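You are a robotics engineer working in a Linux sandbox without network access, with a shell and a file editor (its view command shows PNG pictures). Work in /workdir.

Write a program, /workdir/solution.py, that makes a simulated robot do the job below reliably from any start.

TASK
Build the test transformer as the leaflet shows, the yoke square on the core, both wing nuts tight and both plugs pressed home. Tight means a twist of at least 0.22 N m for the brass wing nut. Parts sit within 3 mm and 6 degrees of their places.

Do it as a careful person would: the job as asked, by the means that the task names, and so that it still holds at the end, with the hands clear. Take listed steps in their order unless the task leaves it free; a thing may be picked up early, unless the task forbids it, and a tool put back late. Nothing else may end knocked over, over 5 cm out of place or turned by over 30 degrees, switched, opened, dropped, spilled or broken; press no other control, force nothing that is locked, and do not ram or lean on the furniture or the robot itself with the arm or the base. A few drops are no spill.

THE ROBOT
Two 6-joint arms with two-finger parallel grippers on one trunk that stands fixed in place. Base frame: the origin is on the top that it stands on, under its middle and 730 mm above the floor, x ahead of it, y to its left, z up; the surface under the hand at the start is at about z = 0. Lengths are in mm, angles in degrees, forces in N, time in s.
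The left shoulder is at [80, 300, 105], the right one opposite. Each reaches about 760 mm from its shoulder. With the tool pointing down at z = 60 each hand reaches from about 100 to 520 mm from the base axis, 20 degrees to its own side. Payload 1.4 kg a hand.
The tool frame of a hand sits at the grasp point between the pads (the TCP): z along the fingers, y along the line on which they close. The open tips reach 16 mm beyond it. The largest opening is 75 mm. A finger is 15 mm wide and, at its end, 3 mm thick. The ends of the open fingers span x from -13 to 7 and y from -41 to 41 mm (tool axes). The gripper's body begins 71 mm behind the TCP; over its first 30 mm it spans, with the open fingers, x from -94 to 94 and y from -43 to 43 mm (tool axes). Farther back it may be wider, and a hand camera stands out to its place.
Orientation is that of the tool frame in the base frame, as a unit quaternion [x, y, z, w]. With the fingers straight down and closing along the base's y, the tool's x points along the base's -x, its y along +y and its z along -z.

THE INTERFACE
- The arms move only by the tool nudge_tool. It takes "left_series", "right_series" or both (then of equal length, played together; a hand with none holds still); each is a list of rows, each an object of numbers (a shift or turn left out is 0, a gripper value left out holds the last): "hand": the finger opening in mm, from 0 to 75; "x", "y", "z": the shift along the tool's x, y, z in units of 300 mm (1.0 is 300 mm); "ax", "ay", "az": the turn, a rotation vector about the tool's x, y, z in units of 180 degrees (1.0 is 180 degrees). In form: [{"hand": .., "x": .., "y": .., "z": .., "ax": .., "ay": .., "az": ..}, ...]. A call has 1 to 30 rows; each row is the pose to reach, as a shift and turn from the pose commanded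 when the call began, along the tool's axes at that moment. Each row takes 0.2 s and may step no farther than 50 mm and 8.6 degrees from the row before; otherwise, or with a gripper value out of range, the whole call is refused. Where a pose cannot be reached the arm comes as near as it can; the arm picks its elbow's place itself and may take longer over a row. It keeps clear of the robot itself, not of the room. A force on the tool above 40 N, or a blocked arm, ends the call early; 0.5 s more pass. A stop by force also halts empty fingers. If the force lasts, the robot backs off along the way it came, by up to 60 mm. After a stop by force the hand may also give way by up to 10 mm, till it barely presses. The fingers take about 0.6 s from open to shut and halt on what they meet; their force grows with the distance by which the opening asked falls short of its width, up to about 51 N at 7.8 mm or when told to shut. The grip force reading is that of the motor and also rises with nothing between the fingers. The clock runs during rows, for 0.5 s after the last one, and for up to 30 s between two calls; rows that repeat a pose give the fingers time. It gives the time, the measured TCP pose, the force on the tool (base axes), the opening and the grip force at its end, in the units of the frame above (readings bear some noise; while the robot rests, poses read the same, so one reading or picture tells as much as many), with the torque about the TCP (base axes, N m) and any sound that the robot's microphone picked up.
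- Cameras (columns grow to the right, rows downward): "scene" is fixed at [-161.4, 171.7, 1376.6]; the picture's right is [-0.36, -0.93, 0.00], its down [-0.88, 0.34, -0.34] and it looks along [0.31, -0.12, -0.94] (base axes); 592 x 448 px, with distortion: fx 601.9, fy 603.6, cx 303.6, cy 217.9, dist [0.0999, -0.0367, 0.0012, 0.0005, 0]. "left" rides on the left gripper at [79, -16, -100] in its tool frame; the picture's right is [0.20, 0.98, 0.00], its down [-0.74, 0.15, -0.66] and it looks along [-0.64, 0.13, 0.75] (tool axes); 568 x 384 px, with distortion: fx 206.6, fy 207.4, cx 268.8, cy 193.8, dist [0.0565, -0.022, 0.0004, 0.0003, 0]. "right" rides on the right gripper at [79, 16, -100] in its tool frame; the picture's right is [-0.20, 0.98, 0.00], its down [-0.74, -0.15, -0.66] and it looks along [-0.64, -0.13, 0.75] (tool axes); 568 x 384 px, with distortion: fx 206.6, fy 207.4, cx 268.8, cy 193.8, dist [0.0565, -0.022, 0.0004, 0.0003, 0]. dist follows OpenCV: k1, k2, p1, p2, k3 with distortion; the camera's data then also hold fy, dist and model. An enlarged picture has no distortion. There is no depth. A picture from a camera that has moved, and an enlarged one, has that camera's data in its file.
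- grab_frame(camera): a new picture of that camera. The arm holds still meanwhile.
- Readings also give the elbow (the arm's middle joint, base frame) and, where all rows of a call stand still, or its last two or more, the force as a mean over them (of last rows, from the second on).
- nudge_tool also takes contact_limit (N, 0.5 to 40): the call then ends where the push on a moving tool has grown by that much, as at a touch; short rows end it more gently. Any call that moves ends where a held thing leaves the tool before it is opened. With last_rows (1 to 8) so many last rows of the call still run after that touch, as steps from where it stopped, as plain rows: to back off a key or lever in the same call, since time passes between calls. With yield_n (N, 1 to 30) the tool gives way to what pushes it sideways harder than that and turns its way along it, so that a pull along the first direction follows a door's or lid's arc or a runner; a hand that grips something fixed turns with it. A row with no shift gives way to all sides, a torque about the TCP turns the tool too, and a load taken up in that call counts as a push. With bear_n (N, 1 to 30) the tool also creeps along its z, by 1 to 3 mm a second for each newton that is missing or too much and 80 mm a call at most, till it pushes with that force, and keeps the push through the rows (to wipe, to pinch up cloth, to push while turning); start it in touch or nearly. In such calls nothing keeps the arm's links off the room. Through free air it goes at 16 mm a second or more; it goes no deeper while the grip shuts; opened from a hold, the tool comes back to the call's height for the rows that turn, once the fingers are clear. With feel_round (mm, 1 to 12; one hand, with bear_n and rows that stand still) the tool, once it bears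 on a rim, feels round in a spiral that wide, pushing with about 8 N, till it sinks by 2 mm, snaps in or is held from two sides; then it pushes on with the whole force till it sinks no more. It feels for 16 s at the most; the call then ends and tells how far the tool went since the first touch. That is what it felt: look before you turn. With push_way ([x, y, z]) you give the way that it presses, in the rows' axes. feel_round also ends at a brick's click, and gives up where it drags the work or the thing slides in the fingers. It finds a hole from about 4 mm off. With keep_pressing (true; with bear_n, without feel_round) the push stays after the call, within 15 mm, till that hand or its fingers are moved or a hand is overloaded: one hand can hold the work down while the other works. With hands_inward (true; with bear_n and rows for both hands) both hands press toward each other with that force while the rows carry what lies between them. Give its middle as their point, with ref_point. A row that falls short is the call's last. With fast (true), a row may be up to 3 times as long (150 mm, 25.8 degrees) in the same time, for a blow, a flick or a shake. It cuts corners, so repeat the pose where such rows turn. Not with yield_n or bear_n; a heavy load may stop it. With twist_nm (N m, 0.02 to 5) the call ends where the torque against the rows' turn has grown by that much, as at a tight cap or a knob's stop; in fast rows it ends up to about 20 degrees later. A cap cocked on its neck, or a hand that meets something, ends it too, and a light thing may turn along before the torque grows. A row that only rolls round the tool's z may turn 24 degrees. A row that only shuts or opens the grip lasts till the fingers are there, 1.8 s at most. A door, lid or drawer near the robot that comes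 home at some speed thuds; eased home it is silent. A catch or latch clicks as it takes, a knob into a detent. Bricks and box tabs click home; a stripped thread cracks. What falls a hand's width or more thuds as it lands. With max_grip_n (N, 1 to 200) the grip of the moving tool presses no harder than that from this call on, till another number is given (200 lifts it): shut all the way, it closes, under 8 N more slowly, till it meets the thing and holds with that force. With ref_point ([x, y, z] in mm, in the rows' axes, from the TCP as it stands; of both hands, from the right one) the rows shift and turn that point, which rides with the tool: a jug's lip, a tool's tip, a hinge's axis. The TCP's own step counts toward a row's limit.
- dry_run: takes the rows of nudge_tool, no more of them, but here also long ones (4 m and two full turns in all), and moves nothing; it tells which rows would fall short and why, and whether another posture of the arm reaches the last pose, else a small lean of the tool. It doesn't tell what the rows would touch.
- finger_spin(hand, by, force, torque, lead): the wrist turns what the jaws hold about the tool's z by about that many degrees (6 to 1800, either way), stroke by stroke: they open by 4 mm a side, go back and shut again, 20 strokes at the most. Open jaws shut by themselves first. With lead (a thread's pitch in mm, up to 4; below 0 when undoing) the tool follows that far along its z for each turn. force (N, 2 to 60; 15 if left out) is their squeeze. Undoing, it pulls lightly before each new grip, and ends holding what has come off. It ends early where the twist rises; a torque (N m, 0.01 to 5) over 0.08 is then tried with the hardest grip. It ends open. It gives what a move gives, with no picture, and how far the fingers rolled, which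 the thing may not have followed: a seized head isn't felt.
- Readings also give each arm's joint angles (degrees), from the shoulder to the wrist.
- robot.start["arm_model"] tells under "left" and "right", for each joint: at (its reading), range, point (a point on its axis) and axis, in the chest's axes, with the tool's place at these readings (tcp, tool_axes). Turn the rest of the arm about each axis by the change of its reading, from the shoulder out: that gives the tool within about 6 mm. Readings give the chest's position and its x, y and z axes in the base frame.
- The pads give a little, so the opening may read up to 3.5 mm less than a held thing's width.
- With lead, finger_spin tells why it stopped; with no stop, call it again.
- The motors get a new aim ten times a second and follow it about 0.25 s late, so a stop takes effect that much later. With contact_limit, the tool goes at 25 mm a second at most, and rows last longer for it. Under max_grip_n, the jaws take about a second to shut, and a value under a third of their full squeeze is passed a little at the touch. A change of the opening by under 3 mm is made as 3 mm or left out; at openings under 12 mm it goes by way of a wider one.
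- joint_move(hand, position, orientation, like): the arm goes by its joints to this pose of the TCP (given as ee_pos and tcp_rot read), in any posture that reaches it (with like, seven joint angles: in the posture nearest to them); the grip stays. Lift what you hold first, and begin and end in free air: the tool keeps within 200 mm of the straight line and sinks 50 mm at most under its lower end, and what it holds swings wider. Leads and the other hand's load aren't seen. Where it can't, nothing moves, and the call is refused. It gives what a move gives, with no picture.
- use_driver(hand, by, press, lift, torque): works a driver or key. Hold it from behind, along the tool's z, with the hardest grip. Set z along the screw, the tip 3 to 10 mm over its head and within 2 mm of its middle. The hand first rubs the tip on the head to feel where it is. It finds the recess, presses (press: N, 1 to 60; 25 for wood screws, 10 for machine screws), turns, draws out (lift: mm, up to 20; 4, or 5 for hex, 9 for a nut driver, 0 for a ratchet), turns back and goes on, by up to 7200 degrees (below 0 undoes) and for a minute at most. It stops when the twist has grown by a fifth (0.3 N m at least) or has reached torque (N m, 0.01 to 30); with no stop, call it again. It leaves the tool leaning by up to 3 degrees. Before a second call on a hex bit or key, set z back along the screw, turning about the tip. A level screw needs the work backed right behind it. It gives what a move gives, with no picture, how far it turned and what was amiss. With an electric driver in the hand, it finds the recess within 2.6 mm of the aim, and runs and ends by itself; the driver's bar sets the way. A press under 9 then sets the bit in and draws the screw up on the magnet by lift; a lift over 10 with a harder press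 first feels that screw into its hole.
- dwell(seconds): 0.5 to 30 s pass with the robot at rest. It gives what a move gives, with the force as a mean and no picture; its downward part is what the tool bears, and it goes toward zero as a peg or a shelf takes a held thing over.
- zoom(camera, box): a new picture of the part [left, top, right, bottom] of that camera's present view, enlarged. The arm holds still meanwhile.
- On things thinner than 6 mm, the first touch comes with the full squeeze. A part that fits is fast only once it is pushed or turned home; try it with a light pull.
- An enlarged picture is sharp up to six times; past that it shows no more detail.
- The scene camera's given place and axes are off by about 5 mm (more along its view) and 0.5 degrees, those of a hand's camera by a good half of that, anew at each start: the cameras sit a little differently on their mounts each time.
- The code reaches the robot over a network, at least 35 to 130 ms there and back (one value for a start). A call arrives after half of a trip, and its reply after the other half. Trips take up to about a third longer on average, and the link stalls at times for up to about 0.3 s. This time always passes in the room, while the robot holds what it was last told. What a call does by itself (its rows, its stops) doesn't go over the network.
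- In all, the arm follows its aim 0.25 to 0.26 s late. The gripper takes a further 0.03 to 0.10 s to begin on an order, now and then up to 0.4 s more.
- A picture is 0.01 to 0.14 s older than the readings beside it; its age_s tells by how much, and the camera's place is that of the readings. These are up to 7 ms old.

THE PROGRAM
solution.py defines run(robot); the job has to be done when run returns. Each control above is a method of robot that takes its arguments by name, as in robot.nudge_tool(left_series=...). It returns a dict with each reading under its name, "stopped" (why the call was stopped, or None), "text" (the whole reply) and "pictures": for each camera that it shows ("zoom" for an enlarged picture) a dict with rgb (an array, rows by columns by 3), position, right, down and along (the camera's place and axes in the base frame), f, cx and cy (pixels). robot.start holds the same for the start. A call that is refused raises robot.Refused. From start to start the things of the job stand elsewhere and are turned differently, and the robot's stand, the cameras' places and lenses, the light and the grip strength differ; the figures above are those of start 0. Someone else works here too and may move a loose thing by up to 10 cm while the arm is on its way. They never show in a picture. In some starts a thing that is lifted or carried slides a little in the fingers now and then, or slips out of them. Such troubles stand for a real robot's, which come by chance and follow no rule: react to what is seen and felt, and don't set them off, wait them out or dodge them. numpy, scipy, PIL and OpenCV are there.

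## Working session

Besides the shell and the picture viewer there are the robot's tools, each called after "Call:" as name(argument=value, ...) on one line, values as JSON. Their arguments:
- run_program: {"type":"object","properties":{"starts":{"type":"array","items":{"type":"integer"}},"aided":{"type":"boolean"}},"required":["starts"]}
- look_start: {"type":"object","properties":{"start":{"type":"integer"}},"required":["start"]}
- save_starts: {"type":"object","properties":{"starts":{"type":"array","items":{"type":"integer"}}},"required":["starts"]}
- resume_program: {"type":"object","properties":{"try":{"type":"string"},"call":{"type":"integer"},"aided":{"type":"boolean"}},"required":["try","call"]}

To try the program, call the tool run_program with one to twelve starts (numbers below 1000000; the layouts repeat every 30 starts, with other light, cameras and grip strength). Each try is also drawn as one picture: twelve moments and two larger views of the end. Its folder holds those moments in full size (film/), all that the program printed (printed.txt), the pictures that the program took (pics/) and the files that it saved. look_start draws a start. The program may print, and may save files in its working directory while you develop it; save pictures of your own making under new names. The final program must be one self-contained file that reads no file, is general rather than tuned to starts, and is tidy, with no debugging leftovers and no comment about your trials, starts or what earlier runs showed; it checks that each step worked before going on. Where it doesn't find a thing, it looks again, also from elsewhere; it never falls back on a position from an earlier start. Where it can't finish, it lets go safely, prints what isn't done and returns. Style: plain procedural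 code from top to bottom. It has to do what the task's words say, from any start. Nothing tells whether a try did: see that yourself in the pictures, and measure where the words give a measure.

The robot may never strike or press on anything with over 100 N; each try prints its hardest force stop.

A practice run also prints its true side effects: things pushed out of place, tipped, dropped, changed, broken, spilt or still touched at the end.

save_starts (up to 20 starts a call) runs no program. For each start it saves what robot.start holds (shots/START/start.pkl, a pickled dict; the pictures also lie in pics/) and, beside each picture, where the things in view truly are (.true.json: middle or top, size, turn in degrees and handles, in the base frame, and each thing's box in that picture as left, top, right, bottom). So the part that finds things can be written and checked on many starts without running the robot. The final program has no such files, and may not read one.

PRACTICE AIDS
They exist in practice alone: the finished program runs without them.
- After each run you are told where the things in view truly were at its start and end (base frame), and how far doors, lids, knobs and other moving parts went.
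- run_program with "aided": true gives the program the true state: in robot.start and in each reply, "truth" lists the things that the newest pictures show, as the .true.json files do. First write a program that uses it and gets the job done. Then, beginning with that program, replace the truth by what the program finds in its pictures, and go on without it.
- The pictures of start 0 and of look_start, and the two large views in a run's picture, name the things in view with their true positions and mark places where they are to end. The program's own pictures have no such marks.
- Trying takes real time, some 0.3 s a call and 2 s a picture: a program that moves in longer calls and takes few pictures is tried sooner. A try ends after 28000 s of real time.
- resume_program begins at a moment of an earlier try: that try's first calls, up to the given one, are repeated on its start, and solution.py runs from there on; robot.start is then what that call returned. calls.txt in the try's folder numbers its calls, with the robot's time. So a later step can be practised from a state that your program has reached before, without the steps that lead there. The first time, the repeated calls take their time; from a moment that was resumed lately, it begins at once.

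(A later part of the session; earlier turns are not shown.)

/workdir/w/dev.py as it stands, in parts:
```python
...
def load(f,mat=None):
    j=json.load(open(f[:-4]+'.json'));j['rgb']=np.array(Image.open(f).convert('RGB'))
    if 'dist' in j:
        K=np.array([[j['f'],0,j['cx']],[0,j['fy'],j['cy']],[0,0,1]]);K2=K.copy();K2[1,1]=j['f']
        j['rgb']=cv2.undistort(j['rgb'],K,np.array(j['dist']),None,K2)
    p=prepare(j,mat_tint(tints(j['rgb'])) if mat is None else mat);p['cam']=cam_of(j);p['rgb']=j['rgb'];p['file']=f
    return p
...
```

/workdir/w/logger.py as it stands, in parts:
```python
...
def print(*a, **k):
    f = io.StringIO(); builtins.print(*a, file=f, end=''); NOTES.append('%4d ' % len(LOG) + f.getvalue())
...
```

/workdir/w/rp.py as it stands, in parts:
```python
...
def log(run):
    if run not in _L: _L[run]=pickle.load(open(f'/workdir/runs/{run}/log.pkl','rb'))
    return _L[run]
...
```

```bash
cd /workdir; cat src/75_handle*
```

```text
# ---------------------------------------------------------------- taking and leaving parts

def tips_height(tool):
    return apply(tool, [(6, 0, 16), (-5, 0, 16)])[:, 2].min()


def room_to_open(side, name, tool, width):
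    """How wide the fingers may open round a part without touching its neighbours."""
    things = things_around(side, name)[1:]
    for opening in range(min(width + ROOMY, 75), width + NARROW, -2):
        balls = hand_balls(side, opening)
        if min(gap(balls, shift(0, 0, rise) @ tool, things) for rise in (0, 12, 30)) > (opening - width) / 2 - 2:
            return opening
    return width + NARROW


def above(side, tool, height):
    """The pose that much over this one, or as far over it as the arm reaches."""
    heights = [h for h in np.arange(height, 0, -4.0) if leeway(joints_for(side, shift(0, 0, h) @ tool)) > 0.5]
    return shift(0, 0, max(heights, default=0)) @ tool


def rise(side, height):
    return glide(side, above(side, tool_at(side), height), 14)


def holding(side):
    """Whether the fingers are as far apart as the held part is wide."""
    arm = S[side]
    return bool(arm["holds"]) and -5 < arm["width"] - arm["held width"] < 3


def held_pose(side):
    return tool_at(side) @ S[side]["grip"]


def over_stand(pose):
    return (np.abs(apply(inv(stand_pose()), pose[:3, 3])[:2]) < (60, 115)).all()


def lift_off(side):
    """Raises the held part from the mat, or off the legs of the core."""
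    pose = held_pose(side)
    return rise(side, max(45, 130 - pose[2, 3]) if over_stand(pose) else 45)


def let_go(side, pose, height):
    """Takes the load off the arm, leaves the part at this pose, and raises the hand."""
    arm = S[side]
    name, arm["holds"] = arm["holds"], None
    play(side, [arm["joints"]])
    open_to(side, room_to_open(side, name, tool_at(side), arm["held width"]), 2)
    S["parts"][name].update(pose=pose, last=pose[:3, 3])
    rise(side, height)


def pick(side, name, grip, width):
    """Takes a part up with this grip, after a look from above and one from near. Tells whether it is held."""
    arm, part = S[side], S["parts"][name]
    planned, opening = part["pose"], room_to_open(side, name, part["pose"] @ grip, width)
    top = apply(planned, part["shape"]["corners"])[:, 2].max() - tips_height(planned @ grip)
    part["last"] = planned[:3, 3]
    park(other_side(side))
    if not travel(side, joints_for(side, shift(0, 0, min(60, top + 45)) @ planned @ grip), opening):
        return False
    for unsure, height in ((5.0, top + 5), (2.0, 0)):
        if not see_part(side, name, unsure) and height:
            part["pose"] = None
            part["refuted"].append(planned[:3, 3])
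            return False
        part["pose"] = nearest_alike(part["kind"], part["pose"], planned)
        if max(apart(planned @ grip, part["pose"] @ grip)) > 14:
            print("   elsewhere", apart(planned @ grip, part["pose"] @ grip))
            return False
        if glide(side, shift(0, 0, height) @ part["pose"] @ grip, 10 if height else 6):
            rise(side, 40)
            return False
    print("   at part", to_six(inv(part["pose"] @ grip) @ tool_at(side)), (tool_at(side) - part["pose"] @ grip)[2, 3].round(1))
    arm.update({"holds": name, "held width": width, "grip": inv(tool_at(side)) @ part["pose"], "source": part["pose"]})
    arm["grip"] = shift(0, (inv(grip) - arm["grip"])[1, 3]) @ arm["grip"]
    open_to(side, 0, 4)
    print("   closed", name, arm["width"], "of", width)
    if not holding(side):
        let_go(side, part["pose"], 50)
        return False
    part["pose"] = None
    lift_off(side)
    return holding(side) and see_held(side)


def nearest_alike(kind, pose, other):
    """Of the poses in which a part looks the same as in this one, that which is nearest to the other."""
    alike = [pose @ turn("z", angle) for angle in range(0, 360, PERIODS.get(kind, 180))]
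    return min(alike, key=lambda pose: apart(pose, other)[1])


def carry_to(side, pose):
    """Carries the held part to this pose in free air."""
    return travel(side, joints_for(side, pose @ inv(S[side]["grip"]))) and holding(side)


def bear_down(side, pose, forces):
    """Lowers the held part to this pose, pressing with one force after the other. Gives how far it stays above."""
    arm = S[side]
    tool, point = pose @ inv(arm["grip"]), arm["grip"][:3, 3]
    path = line(side, tool_at(side), tool, 9)
    for force in forces:
        force += WEIGHTS.get(arm["holds"], 0)
        if play(side, path + [path[-1]], loads=[downward(0)] * len(path) + [downward(force)], point=point):
            break
        print("   borne", force, miss_of(held_pose(side), pose))
        if (held_pose(side) - pose)[2, 3] < 0.8:
            break
        path = path[-1:]
    return (held_pose(side) - pose)[2, 3]


def placing_costs(side, poses, entry):
    """What it costs to bring the held part to these poses as it now sits in the hand; infinite where it can't."""
    arm = S[side]
    tools, things = poses @ inv(arm["grip"]), things_around(side, arm["holds"])
    least = np.min([gaps(hand_balls(side, arm["held width"]), shift(0, 0, rise) @ tools, things, 6)
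                    for rise in np.arange(0, entry + 1, 14)], axis=0)
    spare = np.min([leeway(joints_for(side, shift(0, 0, rise) @ tools)) for rise in (0, entry + 12)], axis=0)
    return np.where((least > -1.5) & (spare > 0.5), 6 - least + np.maximum(6 - spare, 0), np.inf)


def put_down(side, pose):
    """Sets the held part on the mat. Tells whether it did."""
    if not carry_to(side, above(side, pose @ inv(S[side]["grip"]), 55) @ S[side]["grip"]):
        return False
    see_held(side)
    if not np.isfinite(placing_costs(side, pose[None], 10)[0]):
        return False
    bear_down(side, pose, [1.0])
    if holding(side):
        let_go(side, pose, 60)
    return not S[side]["holds"]


def free_hand(side):
    """Empties a hand after a step has gone wrong: puts down what it holds, or notes where that fell."""
    arm = S[side]
    name = arm["holds"]
    for _ in range(3):
        if holding(side):
            if over_stand(held_pose(side)) or held_pose(side)[2, 3] < 45:
                lift_off(side)
            park(other_side(side))
            see_held(side, 3.0)
            stops = [stop for spot in free_spots(name, arm["source"][:3, 3]) for stop in stops_at(name, spot)]
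            stops = np.array([arm["source"]] * (not over_stand(arm["source"])) + stops).reshape(-1, 4, 4)
            costs = placing_costs(side, stops, 25) + np.linspace(0, 6, len(stops))
            if np.isfinite(costs).any():
                put_down(side, stops[costs.argmin()])
    if arm["holds"] and not holding(side):
        fell, arm["holds"] = held_pose(side), None
        note("FELL " + name, fell[:3, 3])
        S["parts"][name].update(pose=None, last=fell[:3, 3])
        open_to(side, arm["held width"] + NARROW)
        rise(side, 40)
        if over_stand(fell):
            see_fallen(side, name, fell)


def see_fallen(side, name, pose):
    """Looks for a part on the stand, straight under the pose at which it left the hand."""
    shape, fits = S["parts"][name]["shape"], []
    picture = frame_part(side, shape, shift(0, 0, -30) @ pose, 45)
    back, screens = inv(camera_of(picture)), screens_for(picture)
    depths, doubt = depth_map(picture, screens), planar_doubt(shape, pose, 4, 4, 5, 7, 7, 7)
    for height in np.arange(pose[2, 3], 25, -11.0):
        fits.append(match(shape, back @ shift(0, 0, height - pose[2, 3]) @ pose, picture, screens, doubt, 0.7, depths))
    fit = max(fits, key=lambda fit: fit["worth"] * min(1, fit["seen"] + 0.4), default=None)
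    note("fallen " + name, fit)
    if fit and fit["worth"] > 0.62:
        S["parts"][name]["pose"] = camera_of(picture) @ fit["pose"]


def push(name):
    """Looks at a cramped part and pushes it into the open. Tells whether that gave anything to go on with."""
    part = S["parts"][name]
    side, before = near_side(part["pose"][:3, 3]), part["pose"]
    part["last"] = before[:3, 3]
    park(other_side(side))
    if go_and_see(side, before[:3, 3], (170, 210, 250)) and not see_part(side, name, 5.0):
        part["pose"] = None
    if part["pose"] is None or norm((part["pose"] - before)[:3, 3]) > 10:
        return True
    tool, way = plan_push(side, name)
    if tool is None or not travel(side, joints_for(side, shift(0, 0, 50) @ tool), 0):
        return False
    note("PUSH " + name, way)
    if not glide(side, tool):
        glide(side, shift(*way) @ tool, 6)
        glide(side, shift(*way - 4 * unit(way)) @ tool)
    part.update(pose=None, last=part["last"] + way)
    rise(side, 60)
    open_to(side, 60)
    return True


def make_room(name):
    """Helps a part that can't be gripped: pushes it, or else moves a loose neighbour. Tells whether it could."""
    if push(name):
        return True
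    place = S["parts"][name]["pose"][:3, 3]
    near = sorted((norm(part["pose"][:3, 3] - place), other) for other, part in S["parts"].items()
                  if other != name and other in LOOSE and part["seat"] is None and part["pose"] is not None)
    for other in [other for distance, other in near if distance < 130]:
        start = S["parts"][other]["pose"]
        for spot in free_spots(other, start[:3, 3]):
            cost, side, grip, width, stop = min((choose_grip(side, other, start, stops_at(other, spot), 35) for side in SIDES),
                                                key=lambda move: move[0])
            if np.isfinite(cost):
                if pick(side, other, grip, width):
                    put_down(side, stop)
                free_hand(side)
                return True
        if push(other):
            return True
    return False


# ---------------------------------------------------------------- guiding a part onto its seat

def see_pair(eye, name, pose, doubt, base):
    """Sees a part near this pose and the base that it goes on in one picture. Gives both poses, or None."""
    shape, below = S["parts"][name]["shape"], S["parts"][base]
    margin = 14 if S["parts"][name]["kind"] in SMALL else 30
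    picture = frame_part(eye, shape, shift(0, 0, -margin / 2) @ pose, margin)
    camera, screens = camera_of(picture), screens_for(picture, [name, base])
    back = inv(camera)
    upper = match(shape, back @ pose, picture, screens + [(below["shape"], back @ below["pose"], -0.7)], doubt, 0.7)
    note("pair " + name, upper)
    if upper["met"] < 0.55 or upper["worth"] < 0.35:
        return None
    doubt = 2 * sight_doubt(eye, picture["joints"], below["pose"]) + (base != "stand") * spread(0.6, 0.6, 0.4, 0.4, 0.4, 1.5)
    lower = match(below["shape"], back @ below["pose"], picture, screens + [(shape, upper["pose"], 0.7)], doubt, 0.55)
    note("pair " + base, lower)
    if lower["met"] < 0.6 or lower["count"] < 20:
        return None
    return camera @ upper["pose"], camera @ lower["pose"]


def compare(side, eye, base, seat):
    """The pose of the held part's seat as the holding arm reckons it, or None if that doesn't show."""
    arm = S[side]
    doubt = grip_doubt(side, 1.0) + (eye != side) * spread(2, 2, 2, 0.7, 0.7, 0.7)
    pair = see_pair(eye, arm["holds"], held_pose(side), doubt, base) if holding(side) else None
    if pair is None and holding(side) and see_held(side, 3.0):
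        pair = see_pair(eye, arm["holds"], held_pose(side), doubt, base)
    if pair is None:
        return None
    if eye == side:
        arm["grip"] = inv(tool_at(side)) @ pair[0]
    return held_pose(side) @ inv(pair[0]) @ pair[1] @ seat


def thread_on(side, eye, base, seat, entry):
    """Dabs with the held part till it has dipped below the entry, the height at which it could catch.

    Each miss is seen and made up for in the next dab. Gives the seat's pose once the part is in line.
    """
    arm, offset, random = S[side], np.zeros(6), np.random.default_rng(int(S["time"]))
    corners = S["parts"][arm["holds"]]["shape"]["corners"] * (0.5, 0.8, 0)
    for attempt in range(16):
        place = compare(side, eye, base, seat)
        if place is None:
            return None
        miss, height = miss_of(held_pose(side), place), (apply(held_pose(side), corners) - apply(place, corners))[:, 2].max()
        print("   dab", attempt, "miss", miss, "height %.1f" % height, "entry", entry)
        if attempt and (height < entry - 2 and norm(miss[:2]) < 2.5 if entry else miss[2] < 1.5 and norm(miss[:2]) < 1.2):
            return place
        if "plug" in arm["holds"] and attempt > 3 and norm(miss[:2]) < 0.6:
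            return place
        if attempt:
            offset = np.clip(offset - 0.6 * miss * (1, 1, 0, 1, 1, 1), -3, 3)
        stray = np.r_[random.normal(0, min(0.08 * attempt, 0.9), 2), 0, 0, 0, 0]
        tool = moved(place, offset + stray) @ inv(arm["grip"])
        lifted = shift(0, 0, max(entry + 5 - miss[2], 0)) @ tool_at(side)
        over, down = shift(0, 0, entry + 4) @ tool, shift(0, 0, entry - (6 if entry else 3)) @ tool
        path = line(side, tool_at(side), lifted, 9)[-1:] + line(side, lifted, over, 6) + line(side, over, down, 4)
        if play(side, path):
            return None
    return None


def watch(eye, name, pose):
    """Brings a hand's camera to where it sees a part on the stand from the front and from its own side."""
    near = S["parts"][name]["kind"] in SMALL
    way = unit(np.array([5, -4 if eye == "left" else 4, -5]))
    return go_and_see(eye, pose[:3, 3], (190, 230, 270) if near else (270, 300, 240), way)


def set_on(side, base, seat, entry):
    """Brings the held part onto its seat and leaves it there. Tells whether it did."""
    name, goal = S[side]["holds"], S["parts"][base]["pose"] @ seat
    if not (carry_to(side, shift(0, 0, entry + 12) @ goal) and see_held(side)):
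        return False
    snap("over " + name)
    eyes = [other_side(side), side] if name in ("yoke", "bar") else [side, other_side(side)]
    for eye in (eyes[0], eyes[0], eyes[1]):
        if not holding(side) or not np.isfinite(placing_costs(side, goal[None], entry)[0]):
            return False
        if eye != side and not watch(eye, name, shift(0, 0, entry / 2) @ goal):
            continue
        see_stand(eye, (0, 0.6 * (goal - stand_pose())[1, 3], 100), 125)
        place = thread_on(side, eye, base, seat, entry)
        if place is None:
            continue
        if push_in(side, eye, base, seat, place) if "plug" in name else bear_down(side, place, (1.5, 4, 8)) < 2:
            if holding(side):
                let_go(side, held_pose(side) if "plug" in name else goal, max(entry + 20, 40))
                return True
    return False


def seen_on(eye, name, base):
    """The pose of a part in the frame of its base, as a hand's camera sees both from where it is; or None."""
    part = S["parts"][name]
    doubt = 2 * sight_doubt(eye, S[eye]["joints"], part["pose"]) + spread(1, 1, 2.5, 1, 1, 1.5)
    pair = see_pair(eye, name, part["pose"], doubt, base)
    return None if pair is None else inv(pair[1]) @ pair[0]


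def inspect(eye, name, base):
    """Looks at a part on its base, if need be from elsewhere too. Gives its pose in the base's frame, or None."""
    part = S["parts"][name]
    seen = seen_on(eye, name, base)
    for side in (eye, other_side(eye)):
        if seen is None and park(other_side(side)) and watch(side, name, part["pose"]):
            seen = seen_on(side, name, base)
    part["pose"] = None if seen is None else S["parts"][base]["pose"] @ seen
    return seen


def sits(name, seen, seat):
    """Whether a part that was seen at this pose is on its seat."""
    miss = miss_of(nearest_alike(S["parts"][name]["kind"], seen, seat), seat)
    print("   sits?", name, miss)
    return norm(miss[:2]) < 2.2 and abs(miss[2]) < 2.0 and norm(miss[3:]) < 4.0
```

```bash
cd /workdir; cat src/80_nuts* src/90_build*
```

```text
# ---------------------------------------------------------------- the wing nuts

NUT_CLEAR, NUT_GRIP = 52, 30.5  # the openings for passing round the wings and for a light grip on them
TIGHT, FIRM = 0.36, 0.43  # the readings of the twist that count and that are aimed at; they hold up to 0.1 N m of friction


def see_nut(side, name, unsure=4.0):
    """Looks at a nut on its stud from where the hand is. Notes its height and how its wings stand."""
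    part, stand = S["parts"][name], SHAPES["stand"]
    shape, (_, y, z) = part["shape"], part["seat"][:3, 3]
    picture = enlarge(side, around(apply(inv(camera_at(side)) @ stand_pose(), (0, y, z)), 38))
    back, screens = inv(camera_of(picture)), screens_for(picture, [name])
    depths, grid = depth_map(picture, screens), np.mgrid[-1:2, -1:2, -3:4].reshape(3, -1).T * (1.5, 1.5, unsure / 2)
    found = []
    for angle in HALF:
        poses = back @ scatter(stand_pose() @ shift(0, y, z) @ turn("z", angle), np.c_[grid, 0 * grid])
        like = likeness(shape, poses, picture, depths)[0]
        found.append((like.max(), poses[like.argmax()]))
    found.sort(key=lambda guess: -guess[0])
    fit = max((match(shape, pose, picture, screens, spread(1, 1, 1.5, 2, 2, 7), 0.75, depths) for _, pose in found[:3]),
              key=lambda fit: fit["worth"])
    note("nut on stud", fit)
    seen = inv(back @ stand_pose()) @ fit["pose"]
    print("   nut at", seen[:3, 3], "axis", seen[:3, 2], "yaw %.0f" % bearing(seen[:2, 0]))
    if fit["worth"] < 0.5:
        return None
    part["seat"] = shift(0, y, seen[2, 3]) @ turn("z", bearing(seen[:2, 0]))
    part["pose"] = stand_pose() @ part["seat"]
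    return stand_pose() @ seen


def wing_grip(side, nut, roll):
    """The most upright tool pose at this roll that has the wings' tips of a nut between the pads."""
    outward = bearing(nut[:3, 3] - SHOULDER[side][:3, 3])
    tilts = np.array([turn("z", outward) @ turn("y", -tilt) @ turn("z", roll) @ DOWN for tilt in range(41)])
    tools = shift(*nut[:3, 3] + (0, 0, 13.5)) @ tilts @ shift(1, 0, -10)
    return tools[np.argmax(leeway(joints_for(side, shift(0, 0, 4) @ tools)) > 2)]


def wing_roll(side, nut, low):
    """The roll, from low to half a turn above it, at which the fingers close along the wings."""
    return low + (bearing(nut[:2, 0]) - bearing(nut[:3, 3] - SHOULDER[side][:3, 3]) - low) % 180


def roll_of(side, nut):
    """The roll at which the hand now is round a nut."""
    return wrap(bearing(-tool_at(side)[:2, 0]) - bearing(nut[:3, 3] - SHOULDER[side][:3, 3]))


def rolling(side, nut, first, last):
    """Joint angles that roll the hand round a nut."""
    rolls = np.linspace(first, last, int(abs(last - first) / 20) + 2)
    return [joints_for(side, wing_grip(side, nut, roll)) for roll in rolls]


def stroke(side, nut, roll):
    """Turns a nut by up to half a turn in a light grip, which slips once it bears, and rolls back.

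    Gives the roll at which its wings should then stand.
    """
    last = max(roll - 184, -94)
    turning, back = rolling(side, nut, roll, last), rolling(side, nut, last, last + 184)
    path = [turning[0]] * 3 + turning + [turning[-1]] * 2 + back + [back[-1]]
    gripping = len(turning) + 3
    openings = [NUT_CLEAR] + [NUT_GRIP] * gripping + [NUT_CLEAR] * (len(path) - gripping - 1)
    loads = [np.array([0, 0, -1.0, 0, 0, -0.05]) * (3 <= k < gripping) for k in range(len(path))]
    if play(side, path, openings, loads, fast=True):
        open_to(side, NUT_CLEAR)
    return last + 180


def tighten(side, nut, roll):
    """Twists a nut on by up to 50 degrees in the hardest grip. Gives the twist that it withstood, in N m."""
    arm = S[side]
    play(side, [joints_for(side, wing_grip(side, nut, roll))] * 5, [NUT_CLEAR] * 2 + [0] * 3)
    first, angle, twists, most = tool_at(side), 0.0, [0.0], 0.0
    axis = shift(*apply(first, (-1, 0, 10)))
    while angle < 50 and most < FIRM and twists[-1] > most - 0.15:
        angle += 8 if twists[-1] < 0.22 else 3.5
        if not 30 < arm["width"] < 38 or play(side, [joints_for(side, axis @ turn("z", -angle) @ inv(axis) @ first)] * 3):
            break
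        twists.append(arm["moment"][2])
        most = max(most, np.mean(twists[-2:]))
        note("twist", angle, "turned %.2f" % miss_of(tool_at(side), first)[5], arm["moment"], arm["width"], arm["force"])
    play(side, [arm["joints"]] * 3, [arm["opening"], NUT_CLEAR, NUT_CLEAR])
    return most


def screw_down(name):
    """Runs a nut down its stud and tightens it. Tells whether it is tight."""
    part = S["parts"][name]
    side, nut, due, twist = near_side(part["pose"][:3, 3]), part["pose"], None, 0.0
    park(other_side(side))
    if not travel(side, joints_for(side, wing_grip(side, shift(0, 0, 26) @ nut, wing_roll(side, nut, -70))), NUT_CLEAR):
        return False
    for count in range(45):
        nut = see_nut(side, name)
        if nut is None:
            rise(side, 20)
            nut = see_nut(side, name, 8.0)
        if nut is None:
            part["pose"] = None
            break
        roll, here = wing_roll(side, nut, -70), roll_of(side, nut)
        if tips_height(tool_at(side)) > nut[2, 3] + 16:
            play(side, rolling(side, shift(0, 0, 24) @ nut, here, roll), NUT_CLEAR, fast=True)
            glide(side, wing_grip(side, nut, roll))
        elif abs(here - roll) > 12:
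            play(side, rolling(side, nut, here, roll), NUT_CLEAR, fast=True)
        if twist > 0.16 or (due is not None and abs(wrap(roll - due, 180)) > 20):
            snap("tighten " + name)
            twist, due = tighten(side, nut, roll), None
            if twist > TIGHT:
                break
        else:
            due = stroke(side, nut, roll)
    rise(side, 30)
    down = part["pose"] is not None and see_nut(side, name) is not None and part["seat"][2, 3] < 156.5
    return down and twist > TIGHT


# ---------------------------------------------------------------- the plugs

HOME = shift(-36.1, 0, 50)  # a plug that is pressed home, in its coil's frame
SHOULDERS = {"bridging plug": 26, "lamp plug": 18}  # the heights at which the fingertips press
STRADDLE = 17  # the opening that has a fingertip on each side of the lamp


def lean_on(side, tool, point, before, force):
    """Lets a point of the tool, which stays over this pose, press down with a force that was another before."""
    joints = joints_for(side, shift(0, 0, (tool_at(side) - tool)[2, 3]) @ tool)
    return play(side, [joints] * 3, loads=[downward((before + force) / 2), downward(force), downward(force)], point=point)


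def push_in(side, eye, base, seat, place):
    """Pushes the held plug into its sockets far enough to stand there. Tells whether it does."""
    arm, before, height = S[side], 2.0, np.inf
    tool, point = place @ inv(arm["grip"]), arm["grip"][:3, 3]
    for force in (4, 8, 12, 17, 22):
        stopped, before = lean_on(side, tool, point, before, force), force
        place = None if stopped else compare(side, eye, base, seat)
        if place is None:
            break
        height = (held_pose(side) - place)[2, 3]
        print("   pushed in", force, miss_of(held_pose(side), place), arm["force"], "read", (tool_at(side) - tool)[2, 3].round(1))
        if height < 1.5:
            break
    if not stopped:
        lean_on(side, tool, point, before, 0)
    return height < 4


def pressing_tool(side, name):
    """The pose at which both fingertips rest on top of a plug, with the hand as clear of the rest as may be."""
    plug = S["parts"][name]["pose"]
    top = apply(plug, (0, 0, SHOULDERS[name]))
    heading = wrap(bearing(plug[:2, 0]), 180)
    tools = np.array([shift(*top) @ pointing(heading, tilt) @ shift(-5, 0, -15) for tilt in range(6, 46, 3)])
    things = things_around(side, name)
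    costs = strain(side, tools, (-8, 25)) + np.arange(len(tools)) * 0.3
    costs += 8 - np.min([gaps(hand_balls(side, STRADDLE), shift(0, 0, rise) @ tools, things, 8) for rise in (-6, 0, 15)], axis=0)
    return tools[costs.argmin()]


def press_home(eye, name, coil):
    """Presses a plug with the fingertips, harder each time, till it is seen to be home. Tells whether it is."""
    part = S["parts"][name]
    side = near_side(S["parts"][coil]["pose"][:3, 3])
    seen, before = inspect(eye, name, coil), np.inf
    for force in (14, 24, 33, 42, 55):
        if seen is None or norm((seen - HOME)[:2, 3]) > 2.5 or seen[2, 2] < 0.99:
            return False
        print("   plug stands", miss_of(nearest_alike(name, seen, HOME), HOME))
        park(other_side(side))
        if not travel(side, joints_for(side, shift(0, 0, 22) @ pressing_tool(side, name)), STRADDLE):
            return False
        see_part(side, name, 2.0)
        snap("press " + name)
        tool, last = pressing_tool(side, name), 0.0
        glide(side, tool, 8)
        for step in np.linspace(0, force, int(force / 6) + 2)[1:]:
            stopped, last = lean_on(side, tool, (5, 0, 15), last, step), step
            print("   press %.0f" % step, miss_of(tool_at(side), tool), S[side]["force"])
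            if stopped:
                break
        else:
            lean_on(side, tool, (5, 0, 15), last, 0)
        rise(side, 24)
        seen = inspect(side, name, coil)
        if seen is not None:
            proud = (seen - HOME)[2, 3]
            print("   proud", proud)
            if proud < 0.8 and before - proud < 0.4:
                return sits(name, seen, HOME)
            before = proud
    return before < 1.5 and seen is not None and sits(name, seen, HOME)


# ---------------------------------------------------------------- the job

# The leaflet's steps: the part, its base, where the hand leaves it there, and the height above that at which it enters.
STEPS = [("left spacer", "stand", shift(0, 42, 54), 66), ("right spacer", "stand", shift(0, -42, 54), 66),
         ("red coil", "stand", shift(0, 42, 62), 58), ("blue coil", "stand", shift(0, -42, 62), 58),
         ("plate", "stand", shift(0, 0, 112), 8), ("yoke", "stand", shift(0, 0, 120), 0), ("bar", "stand", shift(0, 0, 146), 22),
         ("left nut", "stand", shift(0, 90, 160.5), 7), ("right nut", "stand", shift(0, -90, 160.5), 7),
         ("bridging plug", "red coil", shift(0, 0, 7) @ HOME, 8), ("lamp plug", "blue coil", shift(0, 0, 7) @ HOME, 8)]


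def swap_twins(name, only_if_nearer):
    """Lets the left and the right one of a pair of loose parts change names. Tells whether they did."""
    if not name.startswith("left"):
        return False
    one, other = S["parts"][name], S["parts"][name.replace("left", "right")]
    if other["pose"] is None or (only_if_nearer and one["pose"] is not None and one["pose"][1, 3] > other["pose"][1, 3]):
        return False
    S["parts"][name], S["parts"][name.replace("left", "right")] = other, one
    return True


def secure(eye, name, base, seat):
    """Finishes a part that was left on its seat and checks it. Tells whether it is as the leaflet wants it."""
    part = S["parts"][name]
    if part["kind"] == "nut":
        part["seat"] = inv(stand_pose()) @ part["pose"]
        done = screw_down(name)
        seat = part["seat"]
    elif "plug" in name:
        done, seat = press_home(eye, name, base), HOME
    else:
        seen = inspect(eye, name, base)
        done = seen is not None and sits(name, seen, seat)
    part["seat"] = S["parts"][base]["seat"] @ seat if done else None
    if done:
        part["pose"] = stand_pose() @ part["seat"]
    return done


def fit_part(name, base, seat, entry):
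    """Does one step of the leaflet, and makes up for what goes wrong in it. Tells whether it is done."""
    swap_twins(name, True)
    side, swapped = "right", False
    for _ in range(14):
        part = S["parts"][name]
        if any(S[side]["holds"] for side in SIDES) or (part["pose"] is None and not find(name)):
            return False
        snap("plan " + name)
        step = 30 if part["kind"] == "nut" else PERIODS.get(part["kind"], 180)
        goals = np.array([S["parts"][base]["pose"] @ seat @ turn("z", angle) for angle in range(0, 360, step)])
        off = (part["pose"] - goals[0])[:3, 3]
        if part["kind"] in SMALL and norm(off[:2]) < 2.5 and off[2] < entry - 2 or sits(name, part["pose"], goals[0]):
            if secure(side, name, base, seat):
                return True
            if part["pose"] is None or part["kind"] in SMALL and norm((part["pose"] - goals[0])[:2, 3]) < 2.5:
                continue
        move, final = plan(name, goals, entry)
        if move is None:
            if not swapped and swap_twins(name, False):
                swapped = True
            elif not make_room(name):
                return False
            continue
        side, grip, width, goal = move
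        note("PLAN " + name, side, final, "tilt %.0f > %.0f" % (np.degrees(np.arccos(-(part["pose"] @ grip)[2, 2])), np.degrees(np.arccos(-(goal @ grip)[2, 2]))), "width", width, "to", goal[:3, 3])
        went_well = pick(side, name, grip, width) and (
            set_on(side, base, inv(S["parts"][base]["pose"]) @ goal, entry) if final else put_down(side, goal))
        if not went_well:
            note("WENT WRONG " + name)
            part["bad grips"].append((side, grip))
            free_hand(side)
        elif final and secure(other_side(side) if name in ("yoke", "bar") else side, name, base, seat):
            return True
    return False


def build():
    """Builds the transformer. Gives the names of the parts that are not in place."""
    if not (spot_stand() and all(calibrate_arm(side) and park(side) for side in SIDES)):
        return [step[0] for step in STEPS]
    S["headroom"] = 95
    look_round()
    for number, step in enumerate(STEPS):
        if not fit_part(*step):
            return [step[0] for step in STEPS[number:]]
        note("DONE " + step[0])
    return []


def run(robot):
    begin(robot)
    try:
        undone = build()
    except robot.Refused as refusal:
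        print("The robot refused a call:", refusal)
        undone = [name for name, *_ in STEPS if S["parts"][name]["seat"] is None]
    for side in SIDES:
        free_hand(side)
        park(side)
    print("Not done: " + ", ".join(undone) if undone else "The transformer is built.")
```

```bash
cd /workdir/w; cat u5.py; cat u11.py; cat rp.py; grep -h -A12 "PLAN .* nut" ../runs/012_start*/notes.txt | grep -E "PLAN|closed|at part|moved in|WRONG|FELL" | cut -c1-150 | head -90
```

```text
from rp import *
import dev,re
dev.note=lambda *a,**k:None
for run in sys.argv[1:]:
    lines=open(f'/workdir/runs/{run}/notes.txt').read().split('\n');L=log(run)
    for i,l in enumerate(lines):
        m=re.match(r' *(\d+) +closed (\w+ nut) ([\d.]+)',l)
        if not m: continue
        c,name=int(m[1]),m[2];state(run,c-1)
        zs=[k+1 for k in range(c) if L[k]['name']=='zoom'][-2:]
        for z,u in zip(zs,(5.,2.)):
            s,side=feed(run,z);see_part(side,name,u)
            if S['parts'][name]['pose'] is None: break
        p=S['parts'][name]['pose']
        if p is None: print(run,c,'lost');continue
        note_readings(L[c-2]['reply']);T=tool_at(side);w=apply(inv(T)@p,[(0,17,9.3),(0,17,17.6),(0,-17,9.3),(0,-17,17.6)])
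        note_readings(L[c-1]['reply']);T2=tool_at(side)
        print(run[4:],c,side[0],'w',m[3],'nutz %.1f'%p[2,3],'up %.1f'%p[2,2],'tips z %.1f'%(tips_height(T)-p[2,3]+(7.5 if p[2,2]<.5 else 0)),'tilt %.0f'%np.degrees(np.arccos(-T[2,2])),'wings',w.round(0).astype(int).tolist(),'moved',(inv(T)@T2)[:3,3].round(1))
from rp import *
import dev
dev.note=lambda *a,**k:None
def show(tag,f,shape,pic,screens,pose,doubt):
    print(tag,'met %.2f sup %.2f worth %.2f'%(f['met'],f['support'],f['worth']),'slide',f['slide']*10,end=' -> ')
    out=[]
    for t in (-24,-18,-12,-6,6,12,18,24):
        g=refine(shape,f['pose']@from_six(t*f['slide']),[pic],screens,doubt,(8,5,3,2),pose);out.append('%.2f/%.2f'%(g['met'],g['support']))
    print(' '.join(out))
run='012_start0';state(run,217);side='left';eye='right';feed(run,219);see_stand(eye,(0,0,100),125)
for call in (220,222,224,228,234,240):
    feed(run,call);FITS.clear();doubt=grip_doubt(side,1.0)+spread(2,2,2,.7,.7,.7)
    see_pair(eye,'bar',held_pose(side),doubt,'stand');sh,f,pic,sc,pose=FITS[0];show('bar %d'%call,f,sh,pic,sc,pose,doubt)
    print('     stand sup %.2f'%FITS[1][1]['support'])
run='012_start2';state(run,75);side='right';feed(run,76);see_stand(side,(0,-25,100),125)
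for call in range(77,87,2):
    feed(run,call);FITS.clear();doubt=grip_doubt(side,1.0)
    p=see_pair(side,'right spacer',held_pose(side),doubt,'stand');sh,f,pic,sc,pose=FITS[0];show('spacer %d'%call,f,sh,pic,sc,pose,doubt)
    S[side]['grip']=inv(tool_at(side))@p[0]
import sys; sys.path.insert(0,'/workdir/w')
import dev
from dev import *
import types
def state(run,call):
    """the latest snapshot at or before call"""
    ks=sorted(int(f.split('_')[-1][:-4]) for f in glob.glob(f'/workdir/runs/{run}/state_*.pkl'));k=max(x for x in ks if x<=call)
    S.clear();S.update(pickle.load(open(f'/workdir/runs/{run}/state_{k}.pkl','rb')))
    for p in S['parts'].values(): p['shape']=SHAPES[p['kind']]
    return k
_L={}
def log(run):
    if run not in _L: _L[run]=pickle.load(open(f'/workdir/runs/{run}/log.pkl','rb'))
    return _L[run]
def shot(run,call):
    L=log(run);Z=[i+1 for i,e in enumerate(L) if e['name']=='zoom'];k=next(k for k,z in enumerate(Z) if z>=call);call=Z[k]
    f=sorted(glob.glob(f'/workdir/runs/{run}/pics/*zoom.png'),key=lambda f:int(f.split('/')[-1].split('_')[0]))[k];s=dict(L[call-1]['pics']['zoom'],rgb=np.array(Image.open(f).convert('RGB')))
    last=[e['reply'] for e in L[:call] if 'left_ee_pos' in e['reply']]
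    if last and 'left' in S: note_readings(last[-1])
    return s,L[call-1]['args']['camera']
def feed(run,call):
    """the next zoom gives this picture"""
    s,side=shot(run,call);S['robot']=types.SimpleNamespace(zoom=lambda **k:dict(pictures=dict(zoom=s)));return s,side
FITS=[]
_match=dev.match
def spy(shape,pose,picture,screens,*a,**k):
    f=_match(shape,pose,picture,screens,*a,**k);FITS.append((shape,f,picture,screens,pose));return f
dev.match=spy
def draw(fits,s,scale=1):
    im=cv2.resize(s['rgb'],None,fx=scale,fy=scale,interpolation=cv2.INTER_CUBIC).copy()
    for shape,f,pic,screens,_ in fits:
        e=seen_edges(shape,f['pose'],pic,screens,gap=4,most=3000)
        if not len(e): continue
        px,n=project_edges(e,f['pose'],pic);pl,cl=find_steps(pic,px,n,2)
        for u,o in zip(px,np.abs(pl).min(1)<1): cv2.circle(im,tuple(((u+.5)*scale*8-4).astype(int)),7,(0,255,0) if o else (255,0,255),-1,cv2.LINE_AA,3)
    return im
 333  609.7 PLAN left nut right True tilt 18 > 70 width 33 to [331.57  96.95 160.5 ]
 339    at part [-0.51 -0.35 -0.88  0.06  0.15  0.32] 1.0
 340    closed left nut 21.4 of 33
 343  632.8 WENT WRONG left nut
 343  632.8 PLAN left nut left True tilt 45 > 45 width 33 to [331.57  96.95 160.5 ]
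 350    at part [ 3.28 -0.23  3.31  0.11  0.28 -0.18] -4.7
 351    closed left nut 31.4 of 33
 353    moved in hand [ 0.9 -0.1 -1.5 -0.2 -0.2  0.3]
 356    moved in hand [-0.   0.   0.1 -0.3 -0.  -0. ]
 394  712.9 PLAN left nut right True tilt 29 > 30 width 34 to [331.25  97.03 160.5 ]
 399    at part [-2.31 -1.54  0.58  0.22  0.23 -0.03] 0.7
 400    closed left nut 32.8 of 34
 402    moved in hand [-1.2 -0.2 -1.1 -0.3  2.1 -0. ]
 404    moved in hand [-0.  -0.1  0.   0.2  0.1  0.1]
 426  780.9 PLAN left nut right True tilt 31 > 30 width 33 to [331.56  97.11 160.5 ]
 434    at part [   5.54   19.5   -11.69   -2.04   -9.74 -109.93] 12.9
 435    closed left nut 0.0 of 33
 438  812.1 WENT WRONG left nut
 438  812.1 PLAN left nut right True tilt 30 > 30 width 33 to [331.56  97.11 160.5 ]
 440  813.5 WENT WRONG left nut
 440  813.5 PLAN left nut right True tilt 45 > 45 width 33 to [331.56  97.11 160.5 ]
 227  474.2 PLAN left nut right False tilt 2 > 5 width 33 to [ 240.1  -127.65   17.49]
 230  495.4 WENT WRONG left nut
 230  495.4 PLAN left nut right True tilt 21 > 70 width 33 to [346.74 136.65 160.5 ]
 235    at part [ 0.18 -0.68  0.43  0.28 -0.32 -0.04] -0.5
 236    closed left nut 12.9 of 33
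 239  510.3 WENT WRONG left nut
 239  510.3 PLAN left nut right False tilt 5 > 5 width 33 to [ 238.77 -132.62   17.49]
 241  534.4 WENT WRONG left nut
 241  534.4 PLAN left nut right True tilt 21 > 70 width 33 to [346.74 136.65 160.5 ]
 243  540.2 WENT WRONG left nut
 243  540.2 PLAN left nut right False tilt 1 > 0 width 33 to [ 240.1  -127.65   17.49]
 248    at part [-0.18  0.34 -0.7   0.02  0.07 -0.04] 0.7
 249    closed left nut 11.7 of 33
 252  572.5 WENT WRONG left nut
 252  572.5 PLAN left nut right False tilt 1 > 0 width 33 to [ 238.77 -132.62   17.49]
 254  594.1 WENT WRONG left nut
 254  594.1 PLAN left nut left True tilt 44 > 45 width 33 to [346.74 136.65 160.5 ]
 260    at part [ 0.64  2.33  1.99 -0.35  0.28  0.04] -1.9
 261    closed left nut 13.2 of 33
 264  621.3 WENT WRONG left nut
 264  621.3 PLAN left nut right False tilt 45 > 45 width 33 to [ 230.15 -127.65   10.  ]
 267  648.5 WENT WRONG left nut
 267  648.5 PLAN left nut right True tilt 34 > 35 width 34 to [346.74 136.65 160.5 ]
 272    at part [ 0.48 -0.04  0.53  0.16 -0.12  0.15] -0.7
 273    closed left nut 32.7 of 34
 275    moved in hand [-0.8 -0.2 -1.3 -0.1 -0.1 -0. ]
 277    moved in hand [ 0.  -0.1  0.   0.2  0.4 -0.2]
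 237  471.2 PLAN left nut right False tilt 19 > 20 width 33 to [236.23  -5.25  17.49]
 243    at part [-1.07 -0.61 -1.79  0.03 -0.05  0.04] 2.1
 244    closed left nut 31.4 of 33
 246    moved in hand [-0.1 -0.1 -1.3  0.2  0.6  0. ]
 247  518.3 WENT WRONG left nut
 247  518.3 FELL left nut [ 432.39 -252.28  158.21]
 251  525.5 PLAN left nut right True tilt 35 > 35 width 34 to [343.11  89.09 160.5 ]
 257    at part [ 1.56  0.15 -1.68  0.17  0.22  0.22] 2.3
 258    closed left nut 32.9 of 34
 260    moved in hand [-0.2 -0.7  1.7  0.1 -0.9  0.1]
 262    moved in hand [-0.3 -0.   0.4 -0.1  0.  -0.1]
 312  671.0 PLAN right nut right True tilt 19 > 70 width 33 to [342.02 -90.84 160.5 ]
 318    at part [ 0.87  0.05  0.21 -0.04  0.01 -0.26] -0.5
 319    closed right nut 31.4 of 33
 321    moved in hand [ 0.1 -0.2 -0.2  0.2  1.6  0.2]
 323    moved in hand [-0.4 -0.2  1.1  0.4 -2.1 -0.5]
 247  409.4 PLAN left nut right True tilt 19 > 70 width 33 to [347.93 137.56 160.5 ]
 250  418.2 WENT WRONG left nut
 250  418.2 PLAN left nut right False tilt 1 > 0 width 33 to [ 286.22 -170.69   17.49]
 255    at part [ 0.21  0.63 -1.08 -0.03  0.16  0.08] 1.1
 256    closed left nut 31.7 of 33
 258    moved in hand [-0.1 -0.4  0.   1.1  0.5 -1. ]
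 260    moved in hand [-0.2  0.   0.4  0.4  0.9 -0.3]
 264  454.7 PLAN left nut left True tilt 45 > 45 width 33 to [347.93 137.56 160.5 ]
 270    at part [-0.09  0.72 -0.03 -0.07  0.21 -0.23] 0.1
 271    closed left nut 31.7 of 33
 273    moved in hand [ 1.1 -0.1 -2.1  0.3  0.2 -0.8]
 276    moved in hand [ 0.3 -0.  -0.3  0.   0.  -0.4]
 318  537.8 PLAN left nut right False tilt 5 > 5 width 33 to [ 289.87 -167.16   17.49]
 323    at part [ 1.03 -0.03 -0.27  0.16 -0.13  0.03] 0.2
 324    closed left nut 13.3 of 33
 327  581.3 WENT WRONG left nut
 327  581.3 PLAN left nut right False tilt 6 > 5 width 33 to [ 286.22 -170.8    17.49]
 329  612.7 WENT WRONG left nut
 329  612.7 PLAN left nut right False tilt 46 > 45 width 33 to [ 281.25 -162.18   10.  ]
 334    at part [ 1.33  0.26 -0.91 -0.54  0.13 -0.22] -0.3
 335    closed left nut 2.5 of 33
 338  645.7 WENT WRONG left nut
 338  645.7 PLAN left nut right True tilt 20 > 70 width 33 to [347.87 137.46 160.5 ]
 340  663.6 WENT WRONG left nut
 547  852.8 PLAN left nut right True tilt 50 > 40 width 33 to [344.58  37.68 160.5 ]
 550  862.9 WENT WRONG left nut
```

```bash
cd /workdir/w; timeout 500 python3 u5.py 012_start0 012_start2 012_start5 012_start14 012_start19 2>&1 | cut -c1-200; python3 - <<'E'
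import pickle,glob
for f in sorted(glob.glob('/workdir/runs/012_*/log.pkl')):
    L=pickle.load(open(f,'rb'));n=0
    for i,e in enumerate(L):
        t=e['reply'].get('text','')
        if 'reach' in t and n<3:
            n+=1;print(f[14:25],i+1,e['reply']['stopped'],'|',t[:330].replace('\n',' / '))
E
```

```text
start0 340 r w 21.4 nutz 17.1 up -0.0 tips z 2.7 tilt 20 wings [[-1, -16, 19], [7, -16, 17], [-4, 16, 9], [4, 16, 6]] moved [-1.   2.4 -5. ]
start0 351 l w 31.4 nutz 20.8 up -0.0 tips z 0.7 tilt 45 wings [[3, -16, 18], [9, -16, 12], [-5, 16, 10], [1, 16, 4]] moved [-0.4 -0.6 -0.6]
start0 400 r w 32.8 nutz 10.2 up 1.0 tips z 3.9 tilt 31 wings [[5, 19, 10], [0, 19, 3], [5, -15, 11], [1, -15, 3]] moved [0.6 0.3 0.9]
start0 435 r w 0.0 nutz 10.2 up 1.0 tips z 14.6 tilt 28 wings [[36, 13, 19], [34, 16, 11], [9, -7, 18], [7, -4, 11]] moved [-0.1  0.4  0.1]
start2 256 r w 31.7 nutz 16.7 up 0.0 tips z 2.7 tilt 1 wings [[7, 15, 5], [-1, 15, 5], [7, -17, 17], [-1, -17, 17]] moved [-0.2  0.5  0.4]
start2 271 l w 31.7 nutz 18.7 up -0.0 tips z 0.2 tilt 45 wings [[-6, -17, 10], [0, -17, 4], [2, 15, 18], [8, 15, 12]] moved [-0.9 -1.1  0.6]
start2 324 r w 13.3 nutz 16.8 up -0.0 tips z 0.9 tilt 6 wings [[-6, -16, 5], [2, -16, 4], [-5, 16, 16], [3, 16, 16]] moved [-0.3 -0.7 -0.1]
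start2 335 r w 2.5 nutz 18.4 up -0.0 tips z 1.6 tilt 45 wings [[-1, -17, 23], [5, -16, 17], [-9, 16, 15], [-3, 16, 9]] moved [-12.9   2.3  -0.9]
start5 556 r w 31.5 nutz 16.7 up -0.0 tips z 0.7 tilt 25 wings [[-5, -15, 7], [3, -15, 4], [0, 17, 18], [8, 17, 14]] moved [-0.3  0.9  0.1]
start5 588 r w 32.7 nutz 9.6 up 1.0 tips z 2.6 tilt 26 wings [[1, 15, 11], [-3, 15, 4], [1, -19, 11], [-3, -19, 4]] moved [-0.5  0.1  0.1]
start14 236 r w 12.9 nutz 16.3 up 0.0 tips z 2.5 tilt 20 wings [[-1, -15, 19], [7, -15, 16], [-5, 17, 8], [3, 17, 6]] moved [0.1 0.1 0.8]
start14 249 r w 11.7 nutz 16.1 up -0.0 tips z 2.0 tilt 0 wings [[-4, -16, 5], [4, -16, 5], [-4, 16, 16], [4, 16, 16]] moved [ 0.2 -0.4  0.5]
start14 261 l w 13.2 nutz 19.4 up -0.0 tips z 1.5 tilt 45 wings [[5, -18, 16], [11, -18, 10], [-3, 14, 8], [3, 14, 2]] moved [ 0.2 -0.5  0.5]
start14 273 r w 32.7 nutz 10.2 up 1.0 tips z 2.5 tilt 34 wings [[2, 17, 10], [-2, 17, 3], [2, -17, 10], [-3, -17, 4]] moved [1.5 1.6 0.4]
start19 244 r w 31.4 nutz 17.0 up -0.0 tips z 2.7 tilt 20 wings [[-3, -15, 8], [5, -15, 5], [1, 17, 19], [9, 17, 16]] moved [0.2 0.1 1.1]
start19 258 r w 32.9 nutz 7.9 up 1.0 tips z 4.1 tilt 35 wings [[-5, 17, 9], [0, 17, 3], [-5, -17, 10], [-1, -17, 3]] moved [ 0.3 -0.6 -0. ]
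start19 319 r w 31.4 nutz 17.1 up 0.0 tips z 0.2 tilt 20 wings [[-5, -16, 6], [3, -16, 3], [-1, 16, 17], [7, 16, 14]] moved [ 0.1 -0.8  0.1]
012_start0/ 427 None | time: 783.3 / left_ee_pos: [244.0, 430.2, 263.6] / left_tcp_rot: [-0.29, 0.932, 0.067, 0.208] / left_ft_force: [0.4, -0.3, -0.3] / left_moment: [0.02, -0.04, -0.05] / left_grip_width: 39.2 / left_finger_force: 0.1 / left_joint angles: [-35.2, -14.8, 0.0, 85.0, 84.5, 90.0, -0.6] / left_elbow: [21.0, 272.9, 359.8] / right_ee_pos: [248.9, -332.4, 77
012_start0/ 429 None | time: 788.9 / left_ee_pos: [243.9, 430.2, 263.6] / left_tcp_rot: [-0.29, 0.932, 0.067, 0.208] / left_ft_force: [1.6, -0.9, -0.3] / left_moment: [0.03, -0.04, -0.04] / left_grip_width: 39.2 / left_finger_force: 0.1 / left_joint angles: [-35.2, -14.8, 0.0, 85.0, 84.5, 90.0, -0.6] / left_elbow: [21.0, 272.9, 359.8] / right_ee_pos: [246.9, -349.1, 69
012_start0/ 432 None | time: 796.7 / left_ee_pos: [243.8, 430.3, 263.5] / left_tcp_rot: [-0.29, 0.932, 0.067, 0.208] / left_ft_force: [0.3, -0.3, 1.0] / left_moment: [0.03, 0.0, -0.06] / left_grip_width: 39.2 / left_finger_force: 0.0 / left_joint angles: [-35.2, -14.8, 0.0, 85.0, 84.5, 90.0, -0.6] / left_elbow: [21.0, 272.9, 359.8] / right_ee_pos: [260.3, -363.1, 56.2]
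```

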